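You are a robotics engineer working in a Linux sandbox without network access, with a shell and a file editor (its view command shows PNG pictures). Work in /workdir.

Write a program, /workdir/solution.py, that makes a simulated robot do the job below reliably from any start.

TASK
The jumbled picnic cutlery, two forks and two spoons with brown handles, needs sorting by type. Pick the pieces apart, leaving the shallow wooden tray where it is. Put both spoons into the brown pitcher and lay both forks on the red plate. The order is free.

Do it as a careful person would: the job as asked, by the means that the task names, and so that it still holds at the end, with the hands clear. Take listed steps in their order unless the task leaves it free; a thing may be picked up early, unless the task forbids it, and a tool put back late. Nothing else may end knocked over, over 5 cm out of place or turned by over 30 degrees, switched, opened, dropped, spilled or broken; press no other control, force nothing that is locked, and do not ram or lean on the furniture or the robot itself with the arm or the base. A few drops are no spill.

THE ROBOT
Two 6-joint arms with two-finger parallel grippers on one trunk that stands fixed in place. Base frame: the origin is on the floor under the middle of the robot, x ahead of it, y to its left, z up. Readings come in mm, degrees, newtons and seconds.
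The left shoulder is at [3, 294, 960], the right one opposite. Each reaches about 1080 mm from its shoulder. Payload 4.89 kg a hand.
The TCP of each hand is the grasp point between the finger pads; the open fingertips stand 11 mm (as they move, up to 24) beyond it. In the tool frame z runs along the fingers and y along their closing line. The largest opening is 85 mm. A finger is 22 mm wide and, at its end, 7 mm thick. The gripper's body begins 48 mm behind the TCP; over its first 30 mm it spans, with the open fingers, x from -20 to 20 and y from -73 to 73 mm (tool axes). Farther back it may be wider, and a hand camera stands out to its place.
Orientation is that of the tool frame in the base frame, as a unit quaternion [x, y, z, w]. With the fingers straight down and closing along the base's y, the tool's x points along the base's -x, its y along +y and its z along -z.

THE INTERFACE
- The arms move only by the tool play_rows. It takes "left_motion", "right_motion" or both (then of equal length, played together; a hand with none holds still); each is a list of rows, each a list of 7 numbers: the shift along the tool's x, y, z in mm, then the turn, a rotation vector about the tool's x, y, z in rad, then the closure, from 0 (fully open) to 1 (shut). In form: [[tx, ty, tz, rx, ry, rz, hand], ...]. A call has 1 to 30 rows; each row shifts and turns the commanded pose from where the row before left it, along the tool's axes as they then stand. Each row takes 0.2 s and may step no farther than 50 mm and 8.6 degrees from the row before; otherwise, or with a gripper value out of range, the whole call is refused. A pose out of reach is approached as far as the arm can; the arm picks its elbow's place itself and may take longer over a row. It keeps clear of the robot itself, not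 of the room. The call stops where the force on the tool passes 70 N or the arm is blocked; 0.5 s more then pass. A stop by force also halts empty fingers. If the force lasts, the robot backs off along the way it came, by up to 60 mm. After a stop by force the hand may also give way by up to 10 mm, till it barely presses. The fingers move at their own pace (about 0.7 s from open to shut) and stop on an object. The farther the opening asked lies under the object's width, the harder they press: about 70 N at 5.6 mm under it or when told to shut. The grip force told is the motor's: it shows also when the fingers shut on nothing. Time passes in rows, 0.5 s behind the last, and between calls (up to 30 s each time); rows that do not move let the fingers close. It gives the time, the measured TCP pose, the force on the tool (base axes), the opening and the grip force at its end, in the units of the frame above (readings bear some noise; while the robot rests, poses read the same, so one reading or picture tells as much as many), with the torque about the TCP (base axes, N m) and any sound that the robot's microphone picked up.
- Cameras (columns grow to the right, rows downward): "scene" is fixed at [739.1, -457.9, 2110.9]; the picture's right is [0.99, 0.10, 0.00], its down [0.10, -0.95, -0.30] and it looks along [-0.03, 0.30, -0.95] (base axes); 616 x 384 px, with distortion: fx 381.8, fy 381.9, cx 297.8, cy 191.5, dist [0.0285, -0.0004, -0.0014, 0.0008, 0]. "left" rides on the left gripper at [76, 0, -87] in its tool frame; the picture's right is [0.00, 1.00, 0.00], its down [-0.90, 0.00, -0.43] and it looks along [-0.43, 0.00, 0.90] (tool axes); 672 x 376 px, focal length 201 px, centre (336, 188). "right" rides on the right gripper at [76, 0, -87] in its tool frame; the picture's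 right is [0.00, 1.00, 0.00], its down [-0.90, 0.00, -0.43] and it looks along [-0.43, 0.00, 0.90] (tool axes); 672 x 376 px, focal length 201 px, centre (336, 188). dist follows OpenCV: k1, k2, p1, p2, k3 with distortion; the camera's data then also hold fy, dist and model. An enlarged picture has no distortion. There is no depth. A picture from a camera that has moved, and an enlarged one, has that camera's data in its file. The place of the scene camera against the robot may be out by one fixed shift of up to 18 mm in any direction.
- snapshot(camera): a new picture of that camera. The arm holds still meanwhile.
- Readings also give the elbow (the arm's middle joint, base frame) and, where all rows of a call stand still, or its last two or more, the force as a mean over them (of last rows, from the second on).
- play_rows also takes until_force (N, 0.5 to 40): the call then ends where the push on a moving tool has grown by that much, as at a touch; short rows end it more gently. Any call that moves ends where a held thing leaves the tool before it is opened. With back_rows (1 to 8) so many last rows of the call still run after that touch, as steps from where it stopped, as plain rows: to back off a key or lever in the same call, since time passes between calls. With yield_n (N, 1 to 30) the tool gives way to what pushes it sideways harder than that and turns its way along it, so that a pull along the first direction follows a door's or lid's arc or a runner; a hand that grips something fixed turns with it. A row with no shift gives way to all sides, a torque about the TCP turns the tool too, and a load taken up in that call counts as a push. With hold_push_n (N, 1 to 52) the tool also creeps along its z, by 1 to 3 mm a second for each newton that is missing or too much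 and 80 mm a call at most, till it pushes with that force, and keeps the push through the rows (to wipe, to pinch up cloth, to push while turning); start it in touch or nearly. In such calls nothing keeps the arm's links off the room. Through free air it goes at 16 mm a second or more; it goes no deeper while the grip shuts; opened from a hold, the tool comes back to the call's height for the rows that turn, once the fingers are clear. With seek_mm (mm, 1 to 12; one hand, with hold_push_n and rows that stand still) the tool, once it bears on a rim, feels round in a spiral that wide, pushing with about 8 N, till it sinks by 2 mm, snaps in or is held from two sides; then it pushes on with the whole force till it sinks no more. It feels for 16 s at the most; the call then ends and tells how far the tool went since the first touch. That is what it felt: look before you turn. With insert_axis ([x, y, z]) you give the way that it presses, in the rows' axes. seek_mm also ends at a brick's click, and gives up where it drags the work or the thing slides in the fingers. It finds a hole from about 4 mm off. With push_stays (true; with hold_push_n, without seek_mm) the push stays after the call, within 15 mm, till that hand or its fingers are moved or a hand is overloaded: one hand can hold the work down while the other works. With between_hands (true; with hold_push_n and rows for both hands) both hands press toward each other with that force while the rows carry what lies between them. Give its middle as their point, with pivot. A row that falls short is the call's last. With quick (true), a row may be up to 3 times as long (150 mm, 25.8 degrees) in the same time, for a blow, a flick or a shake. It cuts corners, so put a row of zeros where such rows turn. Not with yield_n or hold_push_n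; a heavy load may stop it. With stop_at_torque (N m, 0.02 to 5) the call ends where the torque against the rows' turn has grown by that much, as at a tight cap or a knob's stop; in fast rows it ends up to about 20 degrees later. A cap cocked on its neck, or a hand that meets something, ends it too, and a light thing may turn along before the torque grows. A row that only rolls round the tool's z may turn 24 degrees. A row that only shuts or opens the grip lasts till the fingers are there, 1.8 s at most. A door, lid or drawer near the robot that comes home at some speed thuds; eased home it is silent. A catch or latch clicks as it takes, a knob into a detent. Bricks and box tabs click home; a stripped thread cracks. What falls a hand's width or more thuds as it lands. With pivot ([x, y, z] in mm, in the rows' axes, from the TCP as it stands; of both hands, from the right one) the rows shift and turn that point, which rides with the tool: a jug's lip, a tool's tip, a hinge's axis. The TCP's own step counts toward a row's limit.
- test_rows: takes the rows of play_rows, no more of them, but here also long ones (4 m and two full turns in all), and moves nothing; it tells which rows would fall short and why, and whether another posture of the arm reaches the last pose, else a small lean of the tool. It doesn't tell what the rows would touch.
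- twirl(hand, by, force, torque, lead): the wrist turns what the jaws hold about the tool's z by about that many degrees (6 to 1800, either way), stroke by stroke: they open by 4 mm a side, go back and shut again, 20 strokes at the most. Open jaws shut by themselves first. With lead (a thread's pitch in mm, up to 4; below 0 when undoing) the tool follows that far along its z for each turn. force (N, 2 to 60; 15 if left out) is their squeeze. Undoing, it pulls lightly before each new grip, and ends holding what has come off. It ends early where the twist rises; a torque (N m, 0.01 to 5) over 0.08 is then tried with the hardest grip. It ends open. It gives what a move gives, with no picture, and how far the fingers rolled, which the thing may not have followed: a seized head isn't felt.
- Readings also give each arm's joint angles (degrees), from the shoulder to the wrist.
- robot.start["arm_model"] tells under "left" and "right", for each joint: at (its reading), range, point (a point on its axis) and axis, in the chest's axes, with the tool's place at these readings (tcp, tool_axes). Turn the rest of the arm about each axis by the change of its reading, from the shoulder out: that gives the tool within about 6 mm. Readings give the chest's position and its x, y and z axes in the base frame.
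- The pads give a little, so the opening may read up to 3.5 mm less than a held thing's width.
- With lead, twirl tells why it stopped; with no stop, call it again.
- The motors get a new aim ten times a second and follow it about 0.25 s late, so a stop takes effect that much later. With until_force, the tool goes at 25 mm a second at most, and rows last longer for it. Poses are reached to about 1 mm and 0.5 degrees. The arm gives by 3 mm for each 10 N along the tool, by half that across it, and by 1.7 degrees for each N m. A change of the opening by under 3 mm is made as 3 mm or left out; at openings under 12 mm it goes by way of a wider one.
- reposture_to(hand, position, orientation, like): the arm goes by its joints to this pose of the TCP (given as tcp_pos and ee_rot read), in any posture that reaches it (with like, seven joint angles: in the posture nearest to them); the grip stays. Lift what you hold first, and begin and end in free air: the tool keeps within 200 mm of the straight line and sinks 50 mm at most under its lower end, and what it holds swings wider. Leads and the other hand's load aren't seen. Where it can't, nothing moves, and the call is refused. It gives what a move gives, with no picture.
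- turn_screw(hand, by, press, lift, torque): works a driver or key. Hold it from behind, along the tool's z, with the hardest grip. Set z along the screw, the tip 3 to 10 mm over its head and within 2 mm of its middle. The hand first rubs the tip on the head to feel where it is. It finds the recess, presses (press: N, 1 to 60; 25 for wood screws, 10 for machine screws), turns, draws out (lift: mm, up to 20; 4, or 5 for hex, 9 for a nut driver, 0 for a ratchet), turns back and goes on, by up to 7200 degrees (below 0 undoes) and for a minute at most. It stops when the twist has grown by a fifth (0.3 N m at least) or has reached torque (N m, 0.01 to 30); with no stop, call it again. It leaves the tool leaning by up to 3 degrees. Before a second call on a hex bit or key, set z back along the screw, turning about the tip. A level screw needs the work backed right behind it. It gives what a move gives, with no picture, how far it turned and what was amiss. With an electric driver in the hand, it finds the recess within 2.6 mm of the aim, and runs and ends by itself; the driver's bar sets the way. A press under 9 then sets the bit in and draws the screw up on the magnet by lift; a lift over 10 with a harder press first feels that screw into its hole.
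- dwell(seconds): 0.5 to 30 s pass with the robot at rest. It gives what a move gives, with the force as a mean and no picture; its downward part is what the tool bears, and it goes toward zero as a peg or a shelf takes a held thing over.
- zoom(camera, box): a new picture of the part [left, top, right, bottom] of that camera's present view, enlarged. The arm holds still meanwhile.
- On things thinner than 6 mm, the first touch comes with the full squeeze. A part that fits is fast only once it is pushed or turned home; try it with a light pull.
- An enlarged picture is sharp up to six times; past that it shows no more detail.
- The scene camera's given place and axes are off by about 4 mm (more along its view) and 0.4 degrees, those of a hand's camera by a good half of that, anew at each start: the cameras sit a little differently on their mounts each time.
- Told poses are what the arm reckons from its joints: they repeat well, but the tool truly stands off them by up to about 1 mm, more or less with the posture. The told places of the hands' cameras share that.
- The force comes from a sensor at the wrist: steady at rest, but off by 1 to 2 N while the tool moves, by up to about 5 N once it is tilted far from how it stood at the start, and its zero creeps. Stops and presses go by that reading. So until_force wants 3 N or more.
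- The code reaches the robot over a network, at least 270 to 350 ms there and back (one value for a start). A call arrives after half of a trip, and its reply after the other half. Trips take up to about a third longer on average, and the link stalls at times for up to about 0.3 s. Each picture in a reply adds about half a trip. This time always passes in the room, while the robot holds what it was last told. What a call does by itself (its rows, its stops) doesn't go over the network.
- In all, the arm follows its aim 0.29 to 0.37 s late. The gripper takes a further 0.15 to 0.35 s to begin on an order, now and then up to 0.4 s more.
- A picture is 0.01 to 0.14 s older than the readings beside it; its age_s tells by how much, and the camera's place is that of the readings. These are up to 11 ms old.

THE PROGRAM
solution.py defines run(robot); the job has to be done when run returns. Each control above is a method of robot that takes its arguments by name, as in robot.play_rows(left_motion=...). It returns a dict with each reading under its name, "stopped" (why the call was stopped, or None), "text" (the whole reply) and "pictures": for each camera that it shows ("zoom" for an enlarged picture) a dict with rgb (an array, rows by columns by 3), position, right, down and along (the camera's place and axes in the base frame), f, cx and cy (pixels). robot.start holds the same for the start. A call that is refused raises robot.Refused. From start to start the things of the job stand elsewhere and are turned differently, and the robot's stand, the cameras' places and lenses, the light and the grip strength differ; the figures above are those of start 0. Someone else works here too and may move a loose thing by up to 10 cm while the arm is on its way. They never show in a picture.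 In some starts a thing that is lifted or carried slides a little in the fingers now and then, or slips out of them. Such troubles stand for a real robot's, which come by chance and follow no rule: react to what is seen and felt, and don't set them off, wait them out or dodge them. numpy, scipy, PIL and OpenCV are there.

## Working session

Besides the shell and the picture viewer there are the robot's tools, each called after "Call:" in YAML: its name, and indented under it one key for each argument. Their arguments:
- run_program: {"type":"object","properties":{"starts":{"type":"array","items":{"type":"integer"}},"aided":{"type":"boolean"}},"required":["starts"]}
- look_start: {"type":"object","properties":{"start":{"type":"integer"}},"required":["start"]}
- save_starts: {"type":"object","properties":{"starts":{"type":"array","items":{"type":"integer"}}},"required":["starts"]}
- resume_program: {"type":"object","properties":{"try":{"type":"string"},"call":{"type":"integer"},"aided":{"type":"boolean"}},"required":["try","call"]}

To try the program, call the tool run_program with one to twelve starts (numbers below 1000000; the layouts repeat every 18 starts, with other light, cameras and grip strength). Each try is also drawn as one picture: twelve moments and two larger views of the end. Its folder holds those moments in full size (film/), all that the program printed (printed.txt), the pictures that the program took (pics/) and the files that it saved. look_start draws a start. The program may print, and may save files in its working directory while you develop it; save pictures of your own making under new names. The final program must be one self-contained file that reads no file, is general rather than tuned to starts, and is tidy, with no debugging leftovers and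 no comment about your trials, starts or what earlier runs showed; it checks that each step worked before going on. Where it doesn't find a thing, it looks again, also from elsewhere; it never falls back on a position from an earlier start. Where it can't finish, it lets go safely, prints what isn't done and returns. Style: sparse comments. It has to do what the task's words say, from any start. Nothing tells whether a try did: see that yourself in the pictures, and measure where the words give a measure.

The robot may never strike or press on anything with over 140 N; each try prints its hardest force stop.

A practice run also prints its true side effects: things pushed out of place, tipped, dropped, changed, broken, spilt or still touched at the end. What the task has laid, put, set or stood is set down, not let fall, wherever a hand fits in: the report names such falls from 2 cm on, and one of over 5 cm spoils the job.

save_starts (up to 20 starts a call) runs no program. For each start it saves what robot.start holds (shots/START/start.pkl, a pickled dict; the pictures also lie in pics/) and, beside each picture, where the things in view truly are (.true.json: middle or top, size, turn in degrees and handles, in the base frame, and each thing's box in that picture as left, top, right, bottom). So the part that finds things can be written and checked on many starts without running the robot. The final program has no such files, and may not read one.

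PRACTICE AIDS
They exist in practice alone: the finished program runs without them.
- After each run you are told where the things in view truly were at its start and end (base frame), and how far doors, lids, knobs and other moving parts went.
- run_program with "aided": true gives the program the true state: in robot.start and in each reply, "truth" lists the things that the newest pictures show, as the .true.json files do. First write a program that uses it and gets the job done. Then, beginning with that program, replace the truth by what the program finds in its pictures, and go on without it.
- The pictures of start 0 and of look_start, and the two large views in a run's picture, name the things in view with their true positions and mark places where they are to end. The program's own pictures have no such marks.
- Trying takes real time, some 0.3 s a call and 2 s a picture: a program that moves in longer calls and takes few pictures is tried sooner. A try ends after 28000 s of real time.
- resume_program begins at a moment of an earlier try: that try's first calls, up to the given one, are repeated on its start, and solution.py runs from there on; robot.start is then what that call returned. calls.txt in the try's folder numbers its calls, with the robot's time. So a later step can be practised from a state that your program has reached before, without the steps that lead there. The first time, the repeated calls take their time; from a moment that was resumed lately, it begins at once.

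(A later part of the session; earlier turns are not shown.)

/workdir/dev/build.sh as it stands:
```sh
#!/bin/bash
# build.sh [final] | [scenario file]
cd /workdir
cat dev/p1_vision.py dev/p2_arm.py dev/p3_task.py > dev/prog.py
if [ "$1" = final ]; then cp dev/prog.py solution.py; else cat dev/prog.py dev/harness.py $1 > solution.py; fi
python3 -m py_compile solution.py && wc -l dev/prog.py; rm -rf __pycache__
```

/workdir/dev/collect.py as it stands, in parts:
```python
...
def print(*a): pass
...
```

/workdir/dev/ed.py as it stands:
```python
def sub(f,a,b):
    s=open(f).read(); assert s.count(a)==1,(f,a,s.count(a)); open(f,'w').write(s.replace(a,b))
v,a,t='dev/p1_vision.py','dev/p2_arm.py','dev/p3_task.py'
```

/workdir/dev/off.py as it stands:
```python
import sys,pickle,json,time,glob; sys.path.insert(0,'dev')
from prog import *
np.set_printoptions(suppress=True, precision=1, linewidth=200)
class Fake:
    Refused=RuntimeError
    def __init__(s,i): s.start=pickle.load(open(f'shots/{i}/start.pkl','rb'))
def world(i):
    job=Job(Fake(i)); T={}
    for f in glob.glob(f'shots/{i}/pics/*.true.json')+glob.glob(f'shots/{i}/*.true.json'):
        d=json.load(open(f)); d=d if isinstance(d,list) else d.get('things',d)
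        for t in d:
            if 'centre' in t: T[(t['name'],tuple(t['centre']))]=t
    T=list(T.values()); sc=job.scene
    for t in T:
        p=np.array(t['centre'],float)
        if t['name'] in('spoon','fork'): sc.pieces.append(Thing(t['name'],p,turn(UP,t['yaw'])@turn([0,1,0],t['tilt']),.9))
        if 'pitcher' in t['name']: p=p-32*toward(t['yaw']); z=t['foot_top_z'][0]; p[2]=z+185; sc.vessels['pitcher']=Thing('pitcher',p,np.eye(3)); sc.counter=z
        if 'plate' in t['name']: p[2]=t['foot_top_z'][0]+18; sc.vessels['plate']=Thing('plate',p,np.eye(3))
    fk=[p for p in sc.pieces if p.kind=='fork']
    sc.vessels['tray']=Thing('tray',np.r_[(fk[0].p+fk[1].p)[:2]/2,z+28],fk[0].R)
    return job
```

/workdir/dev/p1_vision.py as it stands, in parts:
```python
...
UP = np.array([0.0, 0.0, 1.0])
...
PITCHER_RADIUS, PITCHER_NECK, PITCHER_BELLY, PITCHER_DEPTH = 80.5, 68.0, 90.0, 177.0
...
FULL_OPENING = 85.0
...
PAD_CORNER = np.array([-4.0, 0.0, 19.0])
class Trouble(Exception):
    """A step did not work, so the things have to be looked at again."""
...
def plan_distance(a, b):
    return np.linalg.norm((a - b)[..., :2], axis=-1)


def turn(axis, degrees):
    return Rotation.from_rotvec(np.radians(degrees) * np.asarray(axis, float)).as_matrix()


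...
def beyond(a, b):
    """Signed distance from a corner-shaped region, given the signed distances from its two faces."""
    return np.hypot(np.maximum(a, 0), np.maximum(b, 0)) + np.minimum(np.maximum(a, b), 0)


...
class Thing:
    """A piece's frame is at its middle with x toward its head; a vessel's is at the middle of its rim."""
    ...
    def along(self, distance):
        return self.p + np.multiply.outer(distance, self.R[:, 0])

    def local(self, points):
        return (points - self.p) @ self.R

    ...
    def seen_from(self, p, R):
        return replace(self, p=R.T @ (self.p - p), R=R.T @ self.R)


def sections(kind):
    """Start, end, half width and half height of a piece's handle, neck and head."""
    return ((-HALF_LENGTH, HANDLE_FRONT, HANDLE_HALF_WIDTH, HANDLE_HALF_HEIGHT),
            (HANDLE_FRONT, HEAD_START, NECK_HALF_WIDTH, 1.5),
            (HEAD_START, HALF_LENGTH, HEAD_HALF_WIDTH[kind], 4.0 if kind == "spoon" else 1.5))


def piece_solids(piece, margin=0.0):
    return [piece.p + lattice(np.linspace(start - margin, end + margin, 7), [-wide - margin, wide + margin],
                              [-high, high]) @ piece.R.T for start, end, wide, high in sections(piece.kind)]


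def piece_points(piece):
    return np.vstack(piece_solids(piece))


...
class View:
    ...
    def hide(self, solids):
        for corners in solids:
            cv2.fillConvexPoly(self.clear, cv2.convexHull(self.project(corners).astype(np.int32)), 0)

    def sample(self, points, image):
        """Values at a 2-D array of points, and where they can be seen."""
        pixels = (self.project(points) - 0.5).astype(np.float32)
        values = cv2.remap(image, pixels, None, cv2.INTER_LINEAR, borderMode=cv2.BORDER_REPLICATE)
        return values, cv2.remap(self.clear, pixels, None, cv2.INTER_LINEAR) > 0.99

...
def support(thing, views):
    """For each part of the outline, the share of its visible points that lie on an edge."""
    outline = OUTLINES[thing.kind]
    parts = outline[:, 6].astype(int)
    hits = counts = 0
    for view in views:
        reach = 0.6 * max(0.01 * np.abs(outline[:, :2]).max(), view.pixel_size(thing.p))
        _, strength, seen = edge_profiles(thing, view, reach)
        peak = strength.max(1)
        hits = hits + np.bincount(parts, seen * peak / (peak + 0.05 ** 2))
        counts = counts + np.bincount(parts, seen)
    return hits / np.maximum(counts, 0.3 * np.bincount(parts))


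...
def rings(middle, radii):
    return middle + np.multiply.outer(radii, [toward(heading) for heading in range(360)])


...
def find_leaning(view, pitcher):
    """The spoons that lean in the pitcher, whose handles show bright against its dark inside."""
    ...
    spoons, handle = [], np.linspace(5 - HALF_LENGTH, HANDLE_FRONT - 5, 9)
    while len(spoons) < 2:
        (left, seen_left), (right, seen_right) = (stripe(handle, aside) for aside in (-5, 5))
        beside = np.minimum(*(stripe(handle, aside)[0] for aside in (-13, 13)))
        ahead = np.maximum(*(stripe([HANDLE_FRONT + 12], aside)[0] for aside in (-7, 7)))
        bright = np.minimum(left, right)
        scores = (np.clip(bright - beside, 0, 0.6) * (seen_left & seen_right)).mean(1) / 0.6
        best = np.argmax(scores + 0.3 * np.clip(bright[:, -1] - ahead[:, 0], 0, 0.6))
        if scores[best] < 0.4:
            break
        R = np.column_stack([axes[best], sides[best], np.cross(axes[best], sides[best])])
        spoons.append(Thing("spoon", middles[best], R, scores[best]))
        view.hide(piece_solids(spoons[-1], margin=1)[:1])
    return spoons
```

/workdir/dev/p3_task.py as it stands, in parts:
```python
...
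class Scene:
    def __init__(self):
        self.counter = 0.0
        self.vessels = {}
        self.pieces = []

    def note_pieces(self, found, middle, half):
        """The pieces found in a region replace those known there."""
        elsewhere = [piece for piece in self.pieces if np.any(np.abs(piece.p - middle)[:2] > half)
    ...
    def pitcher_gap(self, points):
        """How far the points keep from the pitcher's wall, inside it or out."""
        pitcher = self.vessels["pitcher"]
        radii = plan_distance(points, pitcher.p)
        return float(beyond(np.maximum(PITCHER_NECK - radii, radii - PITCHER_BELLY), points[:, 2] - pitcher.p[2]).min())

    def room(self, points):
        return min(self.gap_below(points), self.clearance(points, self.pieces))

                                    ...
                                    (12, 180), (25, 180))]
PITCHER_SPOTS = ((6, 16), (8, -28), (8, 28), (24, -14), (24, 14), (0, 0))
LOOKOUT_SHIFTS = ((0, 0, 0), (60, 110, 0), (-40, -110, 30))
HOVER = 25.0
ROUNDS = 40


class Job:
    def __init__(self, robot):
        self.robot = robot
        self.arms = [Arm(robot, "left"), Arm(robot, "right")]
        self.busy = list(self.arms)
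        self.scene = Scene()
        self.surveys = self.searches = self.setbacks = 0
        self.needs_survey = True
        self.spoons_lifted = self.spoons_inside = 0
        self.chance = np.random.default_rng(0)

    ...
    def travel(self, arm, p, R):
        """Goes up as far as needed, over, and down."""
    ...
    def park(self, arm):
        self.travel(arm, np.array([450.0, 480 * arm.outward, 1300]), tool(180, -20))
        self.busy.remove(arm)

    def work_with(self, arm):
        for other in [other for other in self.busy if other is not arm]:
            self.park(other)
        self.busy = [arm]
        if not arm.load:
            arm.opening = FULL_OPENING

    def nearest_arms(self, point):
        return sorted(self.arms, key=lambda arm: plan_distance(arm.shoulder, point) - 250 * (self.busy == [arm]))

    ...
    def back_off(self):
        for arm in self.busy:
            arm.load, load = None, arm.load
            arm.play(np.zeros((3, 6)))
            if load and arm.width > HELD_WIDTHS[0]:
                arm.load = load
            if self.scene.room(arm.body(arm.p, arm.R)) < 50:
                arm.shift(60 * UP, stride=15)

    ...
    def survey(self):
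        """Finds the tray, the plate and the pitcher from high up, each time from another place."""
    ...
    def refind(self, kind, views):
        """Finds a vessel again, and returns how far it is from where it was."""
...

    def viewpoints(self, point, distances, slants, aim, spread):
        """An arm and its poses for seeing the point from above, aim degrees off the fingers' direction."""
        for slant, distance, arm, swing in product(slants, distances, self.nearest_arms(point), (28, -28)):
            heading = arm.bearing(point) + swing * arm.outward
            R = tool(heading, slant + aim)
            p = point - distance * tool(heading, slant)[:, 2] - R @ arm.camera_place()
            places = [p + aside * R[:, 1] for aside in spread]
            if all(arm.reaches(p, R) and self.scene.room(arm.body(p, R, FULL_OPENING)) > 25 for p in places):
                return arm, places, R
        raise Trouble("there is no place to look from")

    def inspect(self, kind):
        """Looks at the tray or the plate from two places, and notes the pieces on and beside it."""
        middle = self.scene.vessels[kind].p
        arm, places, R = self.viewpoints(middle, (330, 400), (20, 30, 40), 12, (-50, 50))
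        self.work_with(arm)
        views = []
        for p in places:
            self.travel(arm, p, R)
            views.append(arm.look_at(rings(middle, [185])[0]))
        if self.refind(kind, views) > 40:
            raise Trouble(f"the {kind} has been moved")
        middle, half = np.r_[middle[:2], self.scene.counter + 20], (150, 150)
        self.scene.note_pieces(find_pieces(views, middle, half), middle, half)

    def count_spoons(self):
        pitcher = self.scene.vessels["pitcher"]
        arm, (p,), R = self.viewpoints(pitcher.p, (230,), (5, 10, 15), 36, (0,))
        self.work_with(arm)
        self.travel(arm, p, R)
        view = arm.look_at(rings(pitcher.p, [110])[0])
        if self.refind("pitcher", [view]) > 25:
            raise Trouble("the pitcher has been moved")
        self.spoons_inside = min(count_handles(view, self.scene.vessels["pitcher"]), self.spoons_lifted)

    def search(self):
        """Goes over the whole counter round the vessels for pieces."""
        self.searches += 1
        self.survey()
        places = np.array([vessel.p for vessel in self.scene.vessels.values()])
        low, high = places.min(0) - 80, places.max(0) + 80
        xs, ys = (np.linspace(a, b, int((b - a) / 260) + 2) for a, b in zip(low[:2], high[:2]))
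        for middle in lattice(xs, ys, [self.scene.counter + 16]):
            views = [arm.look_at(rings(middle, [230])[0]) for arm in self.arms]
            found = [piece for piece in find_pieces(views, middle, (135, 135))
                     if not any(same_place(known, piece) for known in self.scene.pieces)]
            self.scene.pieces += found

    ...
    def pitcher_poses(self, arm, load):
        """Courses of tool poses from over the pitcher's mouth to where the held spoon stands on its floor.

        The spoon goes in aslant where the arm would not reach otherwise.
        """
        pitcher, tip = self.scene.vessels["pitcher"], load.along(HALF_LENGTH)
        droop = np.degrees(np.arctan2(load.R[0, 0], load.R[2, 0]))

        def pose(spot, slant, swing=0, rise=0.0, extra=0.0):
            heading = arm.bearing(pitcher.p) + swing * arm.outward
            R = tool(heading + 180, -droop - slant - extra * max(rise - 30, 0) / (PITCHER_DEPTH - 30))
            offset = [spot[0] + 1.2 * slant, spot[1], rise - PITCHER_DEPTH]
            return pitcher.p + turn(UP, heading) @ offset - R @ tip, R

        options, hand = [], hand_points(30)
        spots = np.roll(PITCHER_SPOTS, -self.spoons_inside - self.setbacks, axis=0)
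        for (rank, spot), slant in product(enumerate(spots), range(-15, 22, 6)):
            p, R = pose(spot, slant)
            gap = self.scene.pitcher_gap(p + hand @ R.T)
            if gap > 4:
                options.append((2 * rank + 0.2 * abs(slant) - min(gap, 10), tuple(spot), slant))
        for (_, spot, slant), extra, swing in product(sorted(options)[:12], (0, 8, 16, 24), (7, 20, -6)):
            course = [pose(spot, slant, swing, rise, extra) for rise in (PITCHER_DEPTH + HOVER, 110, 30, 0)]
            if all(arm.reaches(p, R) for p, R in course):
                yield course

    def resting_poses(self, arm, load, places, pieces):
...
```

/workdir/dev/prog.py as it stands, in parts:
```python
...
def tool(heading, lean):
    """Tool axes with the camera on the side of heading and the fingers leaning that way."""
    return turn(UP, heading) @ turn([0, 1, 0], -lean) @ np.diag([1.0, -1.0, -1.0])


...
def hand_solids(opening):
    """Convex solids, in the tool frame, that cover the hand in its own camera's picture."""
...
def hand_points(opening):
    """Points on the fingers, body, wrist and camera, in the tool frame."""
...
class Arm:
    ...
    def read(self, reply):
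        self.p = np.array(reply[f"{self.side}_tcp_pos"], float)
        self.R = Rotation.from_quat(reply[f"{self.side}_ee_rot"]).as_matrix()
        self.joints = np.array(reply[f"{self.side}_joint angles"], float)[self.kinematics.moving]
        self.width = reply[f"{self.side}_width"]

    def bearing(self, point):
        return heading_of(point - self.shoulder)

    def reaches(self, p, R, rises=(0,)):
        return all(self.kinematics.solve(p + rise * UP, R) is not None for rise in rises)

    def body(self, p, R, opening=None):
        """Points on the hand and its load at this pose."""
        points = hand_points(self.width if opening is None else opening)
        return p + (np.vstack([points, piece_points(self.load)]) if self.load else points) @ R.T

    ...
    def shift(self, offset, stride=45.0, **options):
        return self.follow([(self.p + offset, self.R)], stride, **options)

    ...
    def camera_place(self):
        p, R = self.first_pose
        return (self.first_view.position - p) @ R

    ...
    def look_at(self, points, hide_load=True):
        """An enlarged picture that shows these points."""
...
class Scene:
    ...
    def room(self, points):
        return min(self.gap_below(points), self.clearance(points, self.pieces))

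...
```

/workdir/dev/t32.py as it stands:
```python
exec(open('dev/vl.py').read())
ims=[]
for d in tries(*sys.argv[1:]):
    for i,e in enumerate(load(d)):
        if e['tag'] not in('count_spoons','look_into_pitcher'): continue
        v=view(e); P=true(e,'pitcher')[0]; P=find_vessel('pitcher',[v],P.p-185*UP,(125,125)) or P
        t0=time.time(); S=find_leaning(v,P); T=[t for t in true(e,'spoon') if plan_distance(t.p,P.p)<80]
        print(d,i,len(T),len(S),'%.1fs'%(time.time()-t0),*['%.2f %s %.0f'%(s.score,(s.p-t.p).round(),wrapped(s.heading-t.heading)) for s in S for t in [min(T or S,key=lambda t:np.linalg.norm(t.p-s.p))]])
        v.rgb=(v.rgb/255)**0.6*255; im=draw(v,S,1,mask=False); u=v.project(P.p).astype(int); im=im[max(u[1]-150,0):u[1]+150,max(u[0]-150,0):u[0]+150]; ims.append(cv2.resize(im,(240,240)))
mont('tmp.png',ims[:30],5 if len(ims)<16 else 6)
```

```bash
cd /workdir && cat runs/011_start15/out.txt | head -60; grep -v '# pic' runs/010_start9/out.txt | cut -c1-220 | head -150
```

```text
[1017.6  258.9 1071.9] [[1085.0, 210.0, 975.0]]
row 0 [1008.8  259.1 1106.5] z [ 59.  -4. -81.] x [-81.   5. -59.] q [  1.3  52.5  34.1 122.8  88.6  -1.6] [-1.6, -1.4, -1.2] room 15 [[1085.0, 210.0, 975.0]]
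row 4 [1002.7  260.1 1132.6] z [ 59.  -4. -81.] x [-81.   5. -59.] q [  1.2  51.4  32.2 119.9  88.6  -1.7] [-1.7, -1.4, -0.9] room 41 [[1085.0, 210.0, 975.0]]
row 0 [ 966.7  262.4 1239.4] z [ 59.  -4. -81.] x [-81.   5. -59.] q [  1.1  48.2  22.  106.4  88.5  -1.7] [-1.2, -1.4, -1.0] room 148 [[1085.0, 210.0, 975.0]]
> count_spoons t=177
  row 0 [ 968.   259.4 1234.2] z [ 60.  -1. -80.] x [-75.  35. -56.] q [  1.9  47.6  24.5 109.1  90.8 -19.2] [-1.5, -1.7, -0.6] room 143 [[1085.0, 210.0, 975.0]]
  row 4 [ 969.5  256.6 1225.2] z [ 61.   2. -80.] x [-57.  71. -41.] q [  2.6  47.7  25.8 110.7  92.9 -43.1] [-1.7, -1.9, -0.7] room 124 [[1085.0, 210.0, 975.0]]
  row 8 [ 971.7  252.7 1216.5] z [ 61.   6. -79.] x [-31.  93. -17.] q [  3.6  48.   26.9 112.5  95.8 -66.6] [-2.0, -2.3, -1.2] room 110 [[1085.0, 210.0, 975.0]]
  row 12 [ 973.2  249.4 1208.3] z [ 62.  10. -78.] x [-1. 99. 12.] q [  4.5  48.2  28.  114.1  98.3 -90.3] [-1.9, -1.9, -1.5] room 102 [[1085.0, 210.0, 975.0]]
  row 16 [ 975.5  245.8 1198.9] z [ 62.  13. -77.] x [29. 88. 38.] q [   5.4   48.8   28.7  115.6  100.9 -113.7] [-2.4, -2.0, -1.2] room 95 [[1085.0, 210.0, 975.0]]
  row 20 [ 976.5  243.5 1190.3] z [ 63.  16. -76.] x [55. 60. 58.] q [   6.1   49.    30.1  117.5  103.4 -137.4] [-1.6, -2.2, -1.7] room 95 [[1085.0, 210.0, 975.0]]
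  row 24 [ 978.8  239.  1182.2] z [ 63.  20. -75.] x [72. 23. 66.] q [   7.    49.8   30.3  118.7  105.8 -161.2] [-1.4, -2.3, -1.6] room 100 [[1085.0, 210.0, 975.0]]
  row 28 [ 978.9  239.3 1182. ] z [ 63.  20. -75.] x [72. 23. 66.] q [   7.    49.8   30.3  118.7  105.8 -161.1] [-1.5, -2.3, -1.5] room 100 [[1085.0, 210.0, 975.0]]
  # pic 0 call 25
  = find_vessel pitcher pitcher[1061.   237.  1066.3] h0.0 p-0.0 r-0 s0.99
  !! count_spoons Trouble('the pitcher has been moved')
> back_off t=195
  row 0 [ 978.9  239.3 1182. ] z [ 63.  20. -75.] x [72. 23. 66.] q [   7.    49.8   30.3  118.7  105.8 -161.1] [-1.5, -2.2, -1.5] room 100 [[1085.0, 210.0, 975.0]]
END t=197 cpu=1
> survey t=0
  = find_vessel pitcher pitcher[ 884.5  242.5 1063.3] h-0.0 p0.0 r-0 s0.98
  = find_vessel plate plate[ 758.2 -280.6  899.4] h0.0 p0.0 r-0 s0.98 err[-2. -2.  7.]
  = find_vessel tray tray[743.    5.  907.9] h5.2 p-0.0 r-0 s0.81
> inspect tray t=6
  > park right t=6
  = find_vessel tray tray[744.1   8.6 907.9] h5.5 p-0.0 r0 s0.91
  = find_pieces [spoon[747.4 -26.  906.3] h30.9 p3.0 r4 s0.91 err[ 0.  1. -1.]; fork[742.   43.8 895.5] h5.8 p1.5 r1 s0.81 err[ 2.  1. -1.]; fork[748.1 -26.1 894.2] h5.5 p0.4 r1 s0.79 err[ 2.  1. -2.]; spoon[740.4  43.6 
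= choose_grasp Grasp(left lean45 side0 p[681. -66. 928.] open26 room3.5)
> pick spoon[747.4 -26.  906.3] h30.9 p3.0 r4 s0.91 err[ 0.  1. -1.] Grasp(left lean45 side0 p[681. -66. 928.] open26 room3.5) t=21
  = measure spoon[746.9 -26.9 909.3] h30.9 p5.3 r1 s0.75 err[-0.  0.  2.] last [98. 99. 99. 67.] counter 880.9
  ~ follow {'until_force': 4} False off [0.3 0.3 1. ] F [-0.6, 0.9, 0.9]
  STOPPED stopped in row 5 (left hand): the held thing left the tool; the commanded pose is now the measured one
  !! follow left to [ 681.  -66. 1002.] at [ 680.  -66. 1001.] q [  40.   40.   72.  129.  132. -116.] the spoon left the fingers | stopped in row 5 (left hand): the held thing left the tool; the commanded pose is now th
  !! pick Trouble('the spoon left the fingers')
> back_off t=38
> inspect tray t=40
  = find_vessel tray tray[743.9   8.5 908.9] h5.5 p-0.0 r0 s0.91
  = find_pieces [spoon[738.2 -47.9 900.4] h20.0 p-2.3 r6 s0.90 err[1. 1. 0.]; fork[740.5  43.4 896.8] h5.8 p0.8 r2 s0.83 err[0. 0. 1.]; spoon[740.2  43.4 908.2] h30.1 p4.3 r1 s0.75 err[0. 1. 1.]; spoon[741.5 -27.1 898. ]
= choose_grasp None
= choose_grasp Grasp(left lean45 side0 p[674.   5. 931.] open30 room3.7)
> pick spoon[740.2  43.4 908.2] h30.1 p4.3 r1 s0.75 err[0. 1. 1.] Grasp(left lean45 side0 p[674.   5. 931.] open30 room3.7) t=46
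  = measure spoon[740.2  42.6 909.3] h30.2 p5.4 r0 s0.79 err[0. 1. 2.] last [99. 99. 98. 65.] counter 880.6
  ~ follow {'until_force': 4} False off [-0.1 -0.3  0. ] F [-0.4, 0.5, 0.4]
= check_load left [43.6  0.1 65.5] droop 47.5 s0.77 w17.9
> put_in_pitcher left t=67
  = check_load left [42.9  0.1 66.8] droop 42.7 s0.89 w17.9
  = find_vessel pitcher pitcher[ 881.5  241.6 1065.6] h0.0 p0.0 r-0 s0.99
  = find_vessel pitcher pitcher[ 882.2  241.9 1065.6] h-0.0 p-0.0 r0 s0.99
  ~ follow {'until_force': 3} True off [-0.4 -0.4 23.7] F [0.1, -0.3, 0.7]
  = let_go 
> count_spoons t=101
  = find_vessel pitcher pitcher[ 883.5  242.7 1065.6] h-0.0 p-0.0 r0 s0.98
  = count_handles 2
> inspect tray t=108
  = find_vessel tray tray[743.7   8.3 908.6] h5.4 p-0.0 r0 s0.91
  = find_pieces [spoon[738.1 -48.2 899.8] h20.0 p-2.3 r5 s0.91 err[ 1.  1. -0.]; fork[739.9  43.8 894.5] h5.2 p-1.1 r0 s0.85 err[-0.  1. -2.]; spoon[740.9 -27.2 898.1] h2.1 p3.5 r11 s0.69 err[ 4. 22. -2.]]
= choose_grasp None
= choose_grasp Grasp(right lean25 side0 p[712.  41. 915.] open30 room27.5)
> pick fork[739.9  43.8 894.5] h5.2 p-1.1 r0 s0.85 err[-0.  1. -2.] Grasp(right lean25 side0 p[712.  41. 915.] open30 room27.5) t=114
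  > park left t=114
  = measure fork[739.2  42.8 898.6] h5.5 p0.8 r-1 s0.93 err[-1. -0.  3.] last [98. 99. 99. 96.] counter 880.8
  ~ follow {'until_force': 4} False off [0.  0.1 0.1] F [0.2, 1.4, 2.1]
= check_load right [16.9  0.1 31. ] droop 59.6 s1.01 w17.9
> lay_on_plate right t=153
  = check_load right [17.1 -0.1 30.3] droop 59.6 s1.00 w17.9
  = find_vessel plate plate[ 760.5 -277.4  898.8] h-0.0 p0.0 r-0 s0.99 err[1. 2. 7.]
  ~ follow {'until_force': 3} True off [-0.1 -0.3 24.1] F [0.4, 2.5, 2.3]
  !! lay_on_plate Trouble('the fork did not come to rest')
> back_off t=166
= check_load right [17.3 -0.  29.9] droop 59.3 s1.01 w17.9
> lay_on_plate right t=170
  = check_load right [17.   0.1 29.5] droop 59.1 s1.01 w17.9
  = find_vessel plate plate[ 759.7 -277.7  898.8] h0.0 p-0.0 r-0 s0.99 err[1. 1. 7.]
  ~ follow {'until_force': 3} True off [ 0.5 -0.1 25.4] F [0.6, 1.5, 2.4]
  !! lay_on_plate Trouble('the fork did not come to rest')
> back_off t=181
= check_load right [17.5 -0.  29.5] droop 59.0 s1.01 w17.9
> lay_on_plate right t=186
  = check_load right [17.3 -0.1 29. ] droop 58.5 s1.01 w17.9
  = find_vessel plate plate[ 759.5 -277.6  898.8] h-0.0 p-0.0 r-0 s0.99 err[0. 1. 7.]
  ~ follow {'until_force': 3} True off [ 0.9  0.3 26.7] F [0.4, 2.2, 2.2]
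  !! lay_on_plate Trouble('the fork did not come to rest')
> back_off t=196
= check_load right [17.4 -0.2 28.6] droop 58.6 s0.98 w17.9
> lay_on_plate right t=201
  = check_load right [17.6  0.1 28.4] droop 58.5 s0.99 w17.9
  = find_vessel plate plate[ 759.  -277.8  898.8] h-0.0 p-0.0 r-0 s0.99 err[1. 1. 7.]
  ~ follow {'until_force': 3} True off [ 0.2 -0.2 27.4] F [0.5, 2.2, 2.0]
  !! lay_on_plate Trouble('the fork did not come to rest')
> back_off t=211
= check_load right [17.8 -0.2 27.9] droop 58.4 s0.99 w17.9
> lay_on_plate right t=216
  = check_load right [18.2 -0.1 27.9] droop 57.9 s1.00 w17.9
  = find_vessel plate plate[ 758.7 -277.7  898.8] h-0.0 p-0.0 r-0 s0.99 err[1. 1. 7.]
  ~ follow {'until_force': 3} True off [-0.2  0.2 28.9] F [0.8, 3.0, 2.4]
  !! lay_on_plate Trouble('the fork did not come to rest')
> back_off t=226
= check_load right [17.7 -0.3 27.1] droop 58.0 s0.99 w17.9
> lay_on_plate right t=231
  = check_load right [18.7 -0.1 27.3] droop 57.1 s0.98 w17.9
  = find_vessel plate plate[ 758.2 -277.9  898.8] h-0.0 p-0.0 r-0 s0.99 err[1. 1. 7.]
  ~ follow {'until_force': 3} True off [ 0.   0.1 30.8] F [0.2, 2.9, 2.7]
  !! lay_on_plate Trouble('the fork did not come to rest')
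> back_off t=241
= check_load right [18.6 -0.  27.3] droop 57.2 s1.01 w17.9
> lay_on_plate right t=246
  = check_load right [18.1 -0.2 27.3] droop 57.4 s0.99 w17.9
  = find_vessel plate plate[ 757.6 -277.8  898.8] h-0.0 p-0.0 r-0 s0.99 err[1. 1. 7.]
  ~ follow {'until_force': 3} True off [-0.1 -0.  29.7] F [0.0, 2.2, 2.9]
  !! lay_on_plate Trouble('the fork did not come to rest')
> back_off t=256
= check_load right [17.7 -0.2 27.5] droop 57.4 s1.00 w17.9
> lay_in_tray right t=260
  ~ follow {'until_force': 3} True off [ 0.6 -0.3 24.8] F [0.6, 2.1, 1.9]
  !! lay_in_tray Trouble('the fork did not come to rest')
> back_off t=269
= check_load right [17.7  0.4 29. ] droop 56.9 s0.94 w17.9
> lay_in_tray right t=274
  ~ follow {'until_force': 3} True off [ 0.  -0.3 24.4] F [0.7, 1.7, 1.8]
  !! lay_in_tray Trouble('the fork did not come to rest')
> back_off t=281
= check_load right [17.   0.4 30. ] droop 56.9 s0.98 w17.9
> lay_in_tray right t=286
  ~ follow {'until_force': 3} True off [-0.3 -0.7 23.5] F [0.2, 2.0, 1.9]
  = let_go 
> inspect tray t=297
  = find_vessel tray tray[743.8   8.6 908.8] h5.5 p-0.0 r0 s0.85
  = find_pieces [spoon[738.5 -48.2 898.4] h20.4 p-3.3 r4 s0.93 err[ 2.  1. -2.]; fork[742.   34.6 893.7] h4.4 p-2.3 r2 s0.79 err[ 0.  2. -2.]; spoon[741.2 -27.1 897.2] h2.6 p1.9 r8 s0.60 err[ 4. 22. -3.]]
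= choose_grasp None
= choose_grasp Grasp(right lean25 side0 p[714.  32. 914.] open30 room25.8)
> pick fork[742.   34.6 893.7] h4.4 p-2.3 r2 s0.79 err[ 0.  2. -2.] Grasp(right lean25 side0 p[714.  32. 914.] open30 room25.8) t=302
  = measure fork[741.5  33.2 894.7] h5.0 p-1.8 r-1 s0.91 err[-1.  0. -1.] last [93. 99. 99. 95.] counter 880.7
  ~ follow {'until_force': 4} True off [-0.3 -0.4  1.5] F [0.5, 0.8, 1.8]
= check_load right [16.6 -0.2 31.8] droop 67.5 s1.01 w17.9
> lay_on_plate right t=323
  = check_load right [16.9  0.2 31.7] droop 61.9 s1.01 w17.9
  = find_vessel plate plate[ 757.1 -277.6  898.7] h0.0 p-0.0 r-0 s0.99 err[0. 1. 7.]
  ~ follow {'until_force': 3} True off [-0.8 -0.3 19.9] F [0.7, 3.0, 1.5]
  = find_vessel plate plate[ 757.  -277.6  898.7] h-0.0 p-0.0 r-0 s0.99 err[1. 1. 7.]
  = let_go 
> inspect plate t=340
  = find_vessel plate plate[ 756.7 -276.8  898.7] h-0.0 p-0.0 r0 s0.98 err[1. 2. 7.]
  = find_pieces [fork[ 751.8 -297.   902.5] h-13.1 p-0.2 r-4 s0.91 err[-0.  1.  1.]]
> inspect tray t=346
  = find_vessel tray tray[743.9   8.6 908.7] h5.5 p-0.0 r0 s0.86
  = find_pieces [spoon[738.1 -48.  899.9] h20.2 p-2.7 r4 s0.91 err[ 1.  1. -0.]; spoon[742.  -26.9 898.1] h2.4 p3.5 r8 s0.69 err[ 5. 22. -2.]]
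= choose_grasp Grasp(left lean25 side0 p[701. -62. 920.] open23 room0.9)
> pick spoon[738.1 -48.  899.9] h20.2 p-2.7 r4 s0.91 err[ 1.  1. -0.] Grasp(left lean25 side0 p[701. -62. 920.] open23 room0.9) t=353
  > park right t=353
  = measure spoon[738.5 -48.4 900.6] h19.9 p-1.1 r2 s0.81 err[1. 1. 1.] last [ 98. 100.  97.  58.] counter 881.0
  ~ follow {'until_force': 4} True off [0.1 0.5 8. ] F [-0.6, 0.6, 0.7]
  !! pick Trouble('the fingers met something beside the spoon')
> back_off t=384
> inspect tray t=388
  = find_vessel tray tray[743.7   8.  909. ] h5.5 p-0.0 r0 s0.90
  = find_pieces [spoon[738.4 -48.6 899.6] h20.1 p-2.4 r5 s0.92 err[ 1.  1. -0.]; spoon[741.5 -27.6 897.4] h2.1 p4.1 r12 s0.69 err[ 4. 22. -3.]]
= choose_grasp Grasp(left lean25 side0 p[701. -62. 920.] open23 room1.0)
> pick spoon[738.4 -48.6 899.6] h20.1 p-2.4 r5 s0.92 err[ 1.  1. -0.] Grasp(left lean25 side0 p[701. -62. 920.] open23 room1.0) t=394
  = measure spoon[738.1 -49.2 902.2] h20.1 p-0.6 r1 s0.84 err[1. 1. 2.] last [ 99. 100.  97.  90.] counter 881.3
  ~ follow {'until_force': 4} True off [0.1 0.8 4.4] F [-0.4, 1.8, 0.6]
  STOPPED stopped in row 1 (left hand): the held thing left the tool; the commanded pose is now the measured one
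  !! pick Trouble("the fingers did not close on the spoon's handle")
> back_off t=412
> inspect tray t=415
  = find_vessel tray tray[743.3   4.7 909.3] h6.3 p-0.0 r0 s0.90
  = find_pieces [spoon[745.7 -69.9 894.5] h9.4 p-0.8 r3 s0.88 err[ 1.  0. -2.]; fork[747.1 -34.3 894.2] h4.7 p-1.4 r1 s0.88 err[ 1.  2. -2.]; spoon[788.8 -71.2 886.6] h-176.7 p2.5 r1 s0.63 err[44. -1. -9.]; fork[777.8 -5
= choose_grasp None
= choose_grasp Grasp(right lean25 side0 p[679. -40. 914.] open26 room6.7)
> pick fork[747.1 -34.3 894.2] h4.7 p-1.4 r1 s0.88 err[ 1.  2. -2.] Grasp(right lean25 side0 p[679. -40. 914.] open26 room6.7) t=421
```

```bash
cd /workdir && sed -i 's/if scores\[best\] < 0.4:/if scores[best] < 0.75:/' dev/p1_vision.py && dev/build.sh && python3 dev/t32.py '010*' '008*'
```

```text
1170 dev/prog.py
010_start11 10 1 1 0.1s 1.00 [-4. -0. -1.] -2
010_start11 29 2 2 0.1s 1.00 [-4. -1. -1.] -3 1.00 [-2. -2. -1.] 3
010_start13 18 2 2 0.1s 0.94 [ 0.  1. -3.] -0 0.94 [ 0.  1. -0.] 1
010_start14 10 1 1 0.1s 1.00 [-2. -0. -0.] -1
010_start14 19 2 2 0.1s 1.00 [-3.  2. -0.] -6 1.00 [-3.  2.  0.] 1
010_start16 10 1 1 0.1s 1.00 [ 1. -1.  1.] 4
010_start16 29 2 2 0.1s 1.00 [ 1. -1.  1.] 4 1.00 [-2. -0.  2.] 1
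010_start17 10 1 1 0.1s 0.99 [-4. -3.  0.] 5
010_start17 29 2 2 0.1s 1.00 [-0. -1. -2.] -0 0.90 [ 0. -2.  0.] 176
010_start4 10 1 1 0.1s 1.00 [-3.  0.  0.] -2
010_start4 29 2 2 0.1s 1.00 [-2.  1.  0.] 1 1.00 [-1.  1.  4.] 177
008_start2 10 1 1 0.1s 1.00 [ 4. -0. -1.] 177
008_start2 19 2 2 0.1s 0.97 [ 7. -0. -5.] -178 0.93 [ 0. -1.  3.] 176
```

View /workdir/tmp.png

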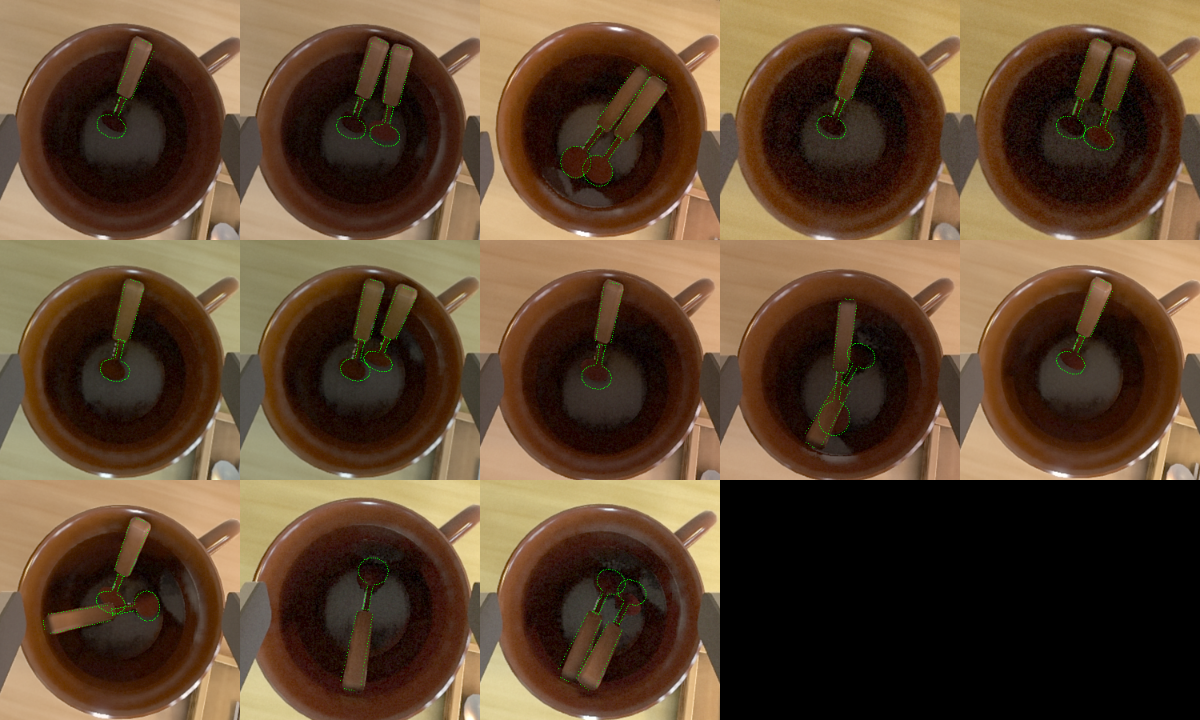

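```bash
cd /workdir && cat > dev/t33.py <<'EOF'
exec(open('dev/off.py').read())
def held(droop,along):
    R=turn([0,1,0],-(90-droop))@turn([1,0,0],180)
    return Thing('spoon',np.array([-3,0,18.])-along*R[:,0],R)
for i in range(19):
    job=world(min(i,17)); P=job.scene.vessels['pitcher'].p; P[0]+=60*(i==18); arm=job.arms[0]; arm.load=held(43,-62); out=[i,P, job.scene.vessels['plate'].p]
    for aim,bank in ((36,0),(36,36),(36,-36),(26,34),(26,-34)):
        r='--'
        for slant,swing in product((5,10,15,20),(28,-28,0)):
            h=arm.bearing(P)+swing; sight=tool(h,slant)
            R=sight@turn([1,0,0],bank)@turn([0,1,0],aim)
            if bank==0: assert np.allclose(R,tool(h,slant+aim))
            p=P-230*sight[:,2]-R@arm.camera_place()
            if arm.reaches(p,R) and job.scene.room(arm.body(p,R,18))>25:
                v=View(job.robot.start['pictures']['left']); p0,R0=arm.first_pose
                v.hide(p0+s@R0.T for s in hand_solids(18)+piece_solids(arm.load,3))
                vis=[v.sample(p0+(pts-p)@R@R0.T,v.tone)[1].mean() for pts in (rings(P,[80]),rings(P-40*UP,[10,30,50,68]))]
                r='s%d w%+d %.2f %.2f'%(slant,swing,*vis); break
        out.append('|'+r)
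    print(*out)
EOF
python3 dev/t33.py; grep -h "~ follow" runs/010*/out.txt | grep "'until_force': 3" | awk '{print}' | sed 's/.*} //' | sort | head -100 | cut -c1-60 | column -c 200
```

```text
0 [ 991.6  111.8 1077. ] [ 878. -399.  910.] |s10 w+28 0.45 0.10 |s5 w-28 0.66 0.87 |s5 w+28 0.66 0.87 |s5 w-28 0.80 1.00 |s5 w+28 0.80 1.00
1 [ 986.8  293.  1084. ] [ 879. -201.  917.] |s5 w+28 0.46 0.12 |s5 w-28 0.66 0.87 |s5 w+28 0.66 0.88 |s5 w-28 0.80 1.00 |s5 w+28 0.81 1.00
2 [ 896.8  207.7 1074. ] [ 894. -268.  907.] |s5 w+28 0.46 0.12 |s5 w-28 0.66 0.88 |s5 w+28 0.66 0.88 |s5 w+28 0.81 1.00 |s5 w+28 0.81 1.00
3 [ 897.4  260.3 1077. ] [ 850. -267.  909.] |s5 w+28 0.45 0.12 |s5 w-28 0.65 0.87 |s5 w+28 0.66 0.87 |s5 w+28 0.80 1.00 |s5 w+28 0.80 1.00
4 [ 925.8  220.  1069. ] [ 766. -298.  902.] |s5 w+28 0.45 0.12 |s5 w-28 0.65 0.87 |s5 w+28 0.66 0.87 |s5 w+28 0.80 1.00 |s5 w+28 0.81 1.00
5 [ 947.8  173.  1070. ] [ 840. -352.  903.] |s5 w+28 0.45 0.12 |s5 w-28 0.66 0.87 |s5 w+28 0.66 0.88 |s5 w+28 0.80 1.00 |s5 w+28 0.81 1.00
6 [ 918.8  146.  1079. ] [ 729. -361.  912.] |s5 w+28 0.45 0.12 |s5 w-28 0.66 0.87 |s5 w+28 0.66 0.88 |s5 w+28 0.80 1.00 |s5 w+28 0.81 1.00
7 [ 972.4  245.3 1076. ] [ 798. -265.  909.] |s5 w+28 0.46 0.12 |s5 w-28 0.66 0.87 |s5 w+28 0.66 0.87 |s5 w-28 0.81 1.00 |s5 w+28 0.81 1.00
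8 [ 941.5  245.9 1077. ] [ 794. -271.  910.] |s5 w+28 0.46 0.12 |s5 w-28 0.66 0.88 |s5 w+28 0.66 0.88 |s5 w+28 0.81 1.00 |s5 w+28 0.81 1.00
9 [ 879.8  243.4 1066. ] [ 760. -279.  899.] |s5 w+28 0.45 0.12 |s5 w-28 0.66 0.87 |s5 w+28 0.66 0.88 |s5 w+28 0.80 1.00 |s5 w+28 0.81 1.00
10 [ 872.8  236.4 1069. ] [ 904. -266.  902.] |s5 w+28 0.45 0.12 |s5 w-28 0.66 0.87 |s5 w+28 0.66 0.87 |s5 w+28 0.80 1.00 |s5 w+28 0.81 1.00
11 [ 884.5  332.9 1076. ] [ 831. -177.  909.] |s5 w+28 0.45 0.12 |s5 w-28 0.66 0.87 |s5 w+28 0.66 0.88 |s5 w+28 0.81 1.00 |s5 w+28 0.80 1.00
12 [ 955.8  219.  1072. ] [ 772. -296.  905.] |s5 w+28 0.45 0.12 |s5 w-28 0.66 0.87 |s5 w+28 0.66 0.88 |s5 w+28 0.80 1.00 |s5 w+28 0.81 1.00
13 [ 997.4  259.3 1084. ] [ 921. -252.  917.] |s5 w+28 0.45 0.12 |s5 w-28 0.65 0.87 |s5 w+28 0.66 0.88 |s5 w-28 0.80 1.00 |s5 w+28 0.81 1.00
14 [ 870.5  316.9 1068. ] [ 859. -199.  901.] |s5 w+28 0.46 0.12 |s5 w-28 0.66 0.88 |s5 w+28 0.66 0.88 |s5 w+28 0.81 1.00 |s5 w+28 0.81 1.00
15 [ 984.4  247.6 1066. ] [ 739. -235.  899.] |s5 w+28 0.45 0.12 |s5 w-28 0.66 0.87 |s5 w+28 0.66 0.88 |s5 w-28 0.80 1.00 |s5 w+28 0.81 1.00
16 [ 880.8  301.4 1070. ] [ 820. -211.  903.] |s5 w+28 0.46 0.12 |s5 w-28 0.66 0.87 |s5 w+28 0.66 0.88 |s5 w+28 0.80 1.00 |s5 w+28 0.81 1.00
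17 [1037.5  258.9 1074. ] [1002. -250.  907.] |s10 w+28 0.46 0.11 |s5 w-28 0.66 0.88 |s5 w+28 0.66 0.88 |s10 w-28 0.80 1.00 |s10 w+28 0.81 1.00
18 [1097.5  258.9 1074. ] [1002. -250.  907.] |s20 w-28 0.45 0.09 |s20 w-28 0.66 0.84 |s15 w+0 0.66 0.85 |s20 w-28 0.80 0.97 |s20 w+28 0.80 0.97bash: column: command not found
```

```bash
cd /workdir && for f in runs/010*/out.txt runs/007*/out.txt; do grep -v '# pic' $f | awk -v f=$f '/^> /{ctx=$2} /~ follow/{ if (ctx=="put_in_pitcher" || ctx=="lay_on_plate") {sub(/.*\} /,""); split($0,a,"]"); n=split(a[1],b," "); printf "%s:%s%s ", substr(ctx,1,3), substr($1,1,1), b[n]} } END{print f}'; done; for f in runs/010*/out.txt; do grep -v '# pic' $f | awk -v f=$f '/^> /{ctx=$2; k=substr($3,1,1)} /~ follow/{ if (ctx=="pick") {sub(/.*\} /,""); split($0,a,"]"); n=split(a[1],b," "); printf "%s:%s%s ", k, substr($1,1,1), b[n]} } END{print f}'; done
```

```text
put:T25.4 lay:T14.7 put:T16.3 put:T12.1 put:T35.8 put:T17. lay:T15.1 runs/010_start0/out.txt
put:T13.7 put:T11.2 lay:T12.8 lay:T13.2 runs/010_start1/out.txt
put:T12.4 lay:T15.9 put:T20. lay:T13.8 runs/010_start11/out.txt
put:T19.6 put:T15.4 lay:T16.2 lay:T19.9 runs/010_start13/out.txt
put:T15.9 put:T17.3 lay:T15.2 lay:T14.1 runs/010_start14/out.txt
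put:T23.9 put:T8.5 put:T24.3 put:T24.7 lay:T17.8 lay:T14.9 runs/010_start15/out.txt
put:T21. lay:T14.5 put:T19.1 lay:T12.5 runs/010_start16/out.txt
put:T18.5 lay:T17.5 put:T18.2 lay:T15.3 runs/010_start17/out.txt
put:T24.4 lay:T13.7 put:T18.7 lay:T13.6 runs/010_start4/out.txt
put:T22.6 put:T14.7 lay:T15. lay:T15. runs/010_start6/out.txt
put:T21.8 lay:T15.5 put:T3.8 put:T0.2 put:T36.2 put:T13.4 put:T12.7 put:T14. lay:T21.3 runs/010_start7/out.txt
put:T23.7 lay:T24.1 lay:T25.4 lay:T26.7 lay:T27.4 lay:T28.9 lay:T30.8 lay:T29.7 lay:T19.9 lay:T20.5 runs/010_start9/out.txt
runs/007_start1/out.txt
runs/007_start11/out.txt
runs/007_start14/out.txt
runs/007_start15/out.txt
runs/007_start16/out.txt
runs/007_start2/out.txt
runs/007_start3/out.txt
runs/007_start6/out.txt
runs/007_start7/out.txt
runs/007_start9/out.txt
s:F-0.1 f:T3.9 s:F0.1 f:T4.1 f:F1.5 runs/010_start0/out.txt
s:F-0.1 s:F0.8 f:T4.3 f:T14.1 f:T14.4 f:T12.9 f:T13.1 f:T14.7 f:T13.6 f:T13.7 f:T13.1 f:T13.8 f:T14.5 f:T13.5 f:T14.7 f:T14.3 f:T15.2 f:T14.9 f:T12.6 f:T13.5 f:T14. f:T13.1 f:T14.3 f:T14.8 f:T13.5 f:F0.5 f:T3. runs/010_start1/out.txt
s:F0.1 f:T3.2 s:T4. f:T3.5 runs/010_start11/out.txt
s:F0.1 s:F0.2 f:F0.9 f:F0.6 runs/010_start13/out.txt
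s:F-0.7 s:F0.6 f:T2.1 f:T2.6 runs/010_start14/out.txt
s:F-0.8 s:F-0.6 f:T4. f:T2.9 runs/010_start15/out.txt
s:F-0. f:T3.4 s:F-0.2 f:T4.3 runs/010_start16/out.txt
s:F-0.5 f:F0.7 s:F-0.3 f:T2.7 runs/010_start17/out.txt
s:F0.1 f:T4.4 s:F0.6 f:T3.9 runs/010_start4/out.txt
s:F0.9 s:F-0.2 s:F1.4 s:T3.3 f:F2.5 f:T3.9 runs/010_start6/out.txt
s:F0.3 s:F0.1 f:T2.8 s:F-0.7 s:F0. f:T1.6 runs/010_start7/out.txt
s:F1. s:F0. f:F0.1 f:T1.5 s:T8. s:T4.4 f:F0.2 runs/010_start9/out.txt
```

```bash
cd /workdir && cp -r dev /workdir/dev_bak1 2>/dev/null; cat > /tmp/e1.py <<'EOF'
exec(open('dev/ed.py').read())
sub(v,'''    """For each part of the outline, the share of its visible points that lie on an edge."""''',
'''    """For each part of the outline, the share of its visible points that lie on an edge; middling if it is hidden."""''')
sub(v,'''    return hits / np.maximum(counts, 0.3 * np.bincount(parts))''',
'''    missing = np.maximum(0.3 * np.bincount(parts) - counts, 0)
    return (hits + 0.42 * missing) / (counts + missing)''')

sub(t,'''        self.pieces = []

    def note_pieces''','''        self.pieces = []
        self.leaning = []

    def note_pieces''')
sub(t,'''    def room(self, points):''','''    def leaning_gap(self, points):
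        """How far the points keep from the spoons in the pitcher, or from under them."""
        points, gaps = self.vessels["pitcher"].local(points)[:, None], [np.inf]
        for spoon, (start, end, wide, _) in product(self.leaning, sections("spoon")):
            axis = spoon.along(np.linspace(start, end, 12))
            gaps.append(beyond(plan_distance(points, axis), (points - axis)[..., 2]).min() - wide)
        return float(min(gaps))

    def room(self, points):''')
sub(t,'''PITCHER_SPOTS = ((6, 16), (8, -28), (8, 28), (24, -14), (24, 14), (0, 0))
''','')
sub(t,'''HOVER = 25.0
''','''HOVER = 25.0
PITCHER_STAGES = (PITCHER_DEPTH + HOVER, 115, 70, 30, 0)
RELEASE_OPENING = 29.0
''')
sub(t,'''        self.needs_survey = True
        self.spoons_lifted = self.spoons_inside = 0
''','''        self.needs_survey, self.pitcher_known = True, True
        self.spoons_inside = 0
        self.tried = []
''')
sub(t,'''            if self.scene.room(arm.body(arm.p, arm.R)) < 50:
                arm.shift(60 * UP, stride=15)''','''            rise = min(50 - self.scene.room(arm.body(arm.p, arm.R)), 70)
            if rise > 0:
                arm.shift(rise * UP, stride=15)''')
sub(t,'''    def viewpoints(self, point, distances, slants, aim, spread):
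        """An arm and its poses for seeing the point from above, aim degrees off the fingers' direction."""
        for slant, distance, arm, swing in product(slants, distances, self.nearest_arms(point), (28, -28)):
            heading = arm.bearing(point) + swing * arm.outward
            R = tool(heading, slant + aim)
            p = point - distance * tool(heading, slant)[:, 2] - R @ arm.camera_place()
''','''    def viewpoints(self, point, distances, slants, aim, bank, spread):
        """An arm and its poses for seeing the point from above, with the fingers aimed and banked off it."""
        for slant, distance, arm, swing in product(slants, distances, self.nearest_arms(point), (28, -28)):
            sight = tool(arm.bearing(point) + swing * arm.outward, slant)
            R = sight @ turn([1, 0, 0], -bank * arm.outward) @ turn([0, 1, 0], aim)
            p = point - distance * sight[:, 2] - R @ arm.camera_place()
''')
sub(t,'(20, 30, 40), 12, (-50, 50))','(20, 30, 40), 12, 0, (-50, 50))')
sub(t,'''    def count_spoons(self):
        pitcher = self.scene.vessels["pitcher"]
        arm, (p,), R = self.viewpoints(pitcher.p, (230,), (5, 10, 15), 36, (0,))
        self.work_with(arm)
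        self.travel(arm, p, R)
        view = arm.look_at(rings(pitcher.p, [110])[0])
        if self.refind("pitcher", [view]) > 25:
            raise Trouble("the pitcher has been moved")
        self.spoons_inside = min(count_handles(view, self.scene.vessels["pitcher"]), self.spoons_lifted)
''','''    def look_into_pitcher(self):
        mouth = self.scene.vessels["pitcher"].p
        arm, (p,), R = self.viewpoints(mouth, (230,), (5, 10, 15, 20), 26, 32, (0,))
        self.work_with(arm, RELEASE_OPENING)
        self.travel(arm, p, R)
        view = arm.look_at(rings(mouth, [110])[0])
        if self.refind("pitcher", [view]) > 25:
            raise Trouble("the pitcher has been moved")
        pitcher = self.scene.vessels["pitcher"]
        self.scene.leaning = [spoon.seen_from(pitcher.p, pitcher.R) for spoon in find_leaning(view, pitcher)]
        # One handle may hide the other.
        self.spoons_inside = max(self.spoons_inside, len(self.scene.leaning)) if self.scene.leaning else 0
        self.pitcher_known = True
''')
sub(t,'''    def work_with(self, arm):
        for other in [other for other in self.busy if other is not arm]:
            self.park(other)
        self.busy = [arm]
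        if not arm.load:
            arm.opening = FULL_OPENING
''','''    def work_with(self, arm, opening=FULL_OPENING):
        for other in [other for other in self.busy if other is not arm]:
            self.park(other)
        self.busy = [arm]
        if not arm.load:
            arm.opening = opening
''')
sub(t,'''        self.searches += 1
        self.survey()''','''        self.searches, self.tried = self.searches + 1, []
        self.survey()''')
sub(t,'''        options, hand = [], hand_points(30)
        spots = np.roll(PITCHER_SPOTS, -self.spoons_inside - self.setbacks, axis=0)
        for (rank, spot), slant in product(enumerate(spots), range(-15, 22, 6)):
            p, R = pose(spot, slant)
            gap = self.scene.pitcher_gap(p + hand @ R.T)
            if gap > 4:
                options.append((2 * rank + 0.2 * abs(slant) - min(gap, 10), tuple(spot), slant))
        for (_, spot, slant), extra, swing in product(sorted(options)[:12], (0, 8, 16, 24), (7, 20, -6)):
            course = [pose(spot, slant, swing, rise, extra) for rise in (PITCHER_DEPTH + HOVER, 110, 30, 0)]
            if all(arm.reaches(p, R) for p, R in course):
                yield course
''','''        swung = [PAD_CORNER + (piece_points(load) - PAD_CORNER) @ turn([0, 1, 0], doubt) for doubt in (-4, 0, 4)]
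        options, body = [], np.vstack([hand_points(RELEASE_OPENING), *swung])
        for ahead, aside, slant, swing in product(range(-6, 31, 12), range(-36, 37, 12), range(-15, 22, 6), (7, 25)):
            p, R = pose((ahead, aside), slant, swing)
            off_wall, off_spoons = self.scene.pitcher_gap(p + body @ R.T), self.scene.leaning_gap(p + body @ R.T)
            if off_wall > 4:
                cost = 0.2 * abs(slant) + 0.02 * swing + 0.04 * np.hypot(ahead - 12, aside - 30)
                cost += self.chance.uniform(0, 2 * self.setbacks) - min(off_wall, 10) - 0.8 * min(off_spoons, 14)
                options.append((cost, (ahead, aside), slant, swing))
        for (_, *choice), extra in product(sorted(options)[:20], (0, 8, 16, 24)):
            course = [pose(*choice, rise, extra) for rise in PITCHER_STAGES]
            if all(arm.reaches(p, R) for p, R in course):
                yield course
''')
sub(t,'def pose(spot, slant, swing=0, rise=0.0, extra=0.0):','def pose(spot, slant, swing, rise=0.0, extra=0.0):')
EOF
python3 /tmp/e1.py && grep -n "extra" dev/p3_task.py
```

```text
288:        def pose(spot, slant, swing, rise=0.0, extra=0.0):
290:            R = tool(heading + 180, -droop - slant - extra * max(rise - 30, 0) / (PITCHER_DEPTH - 30))
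303:        for (_, *choice), extra in product(sorted(options)[:20], (0, 8, 16, 24)):
304:            course = [pose(*choice, rise, extra) for rise in PITCHER_STAGES]
```

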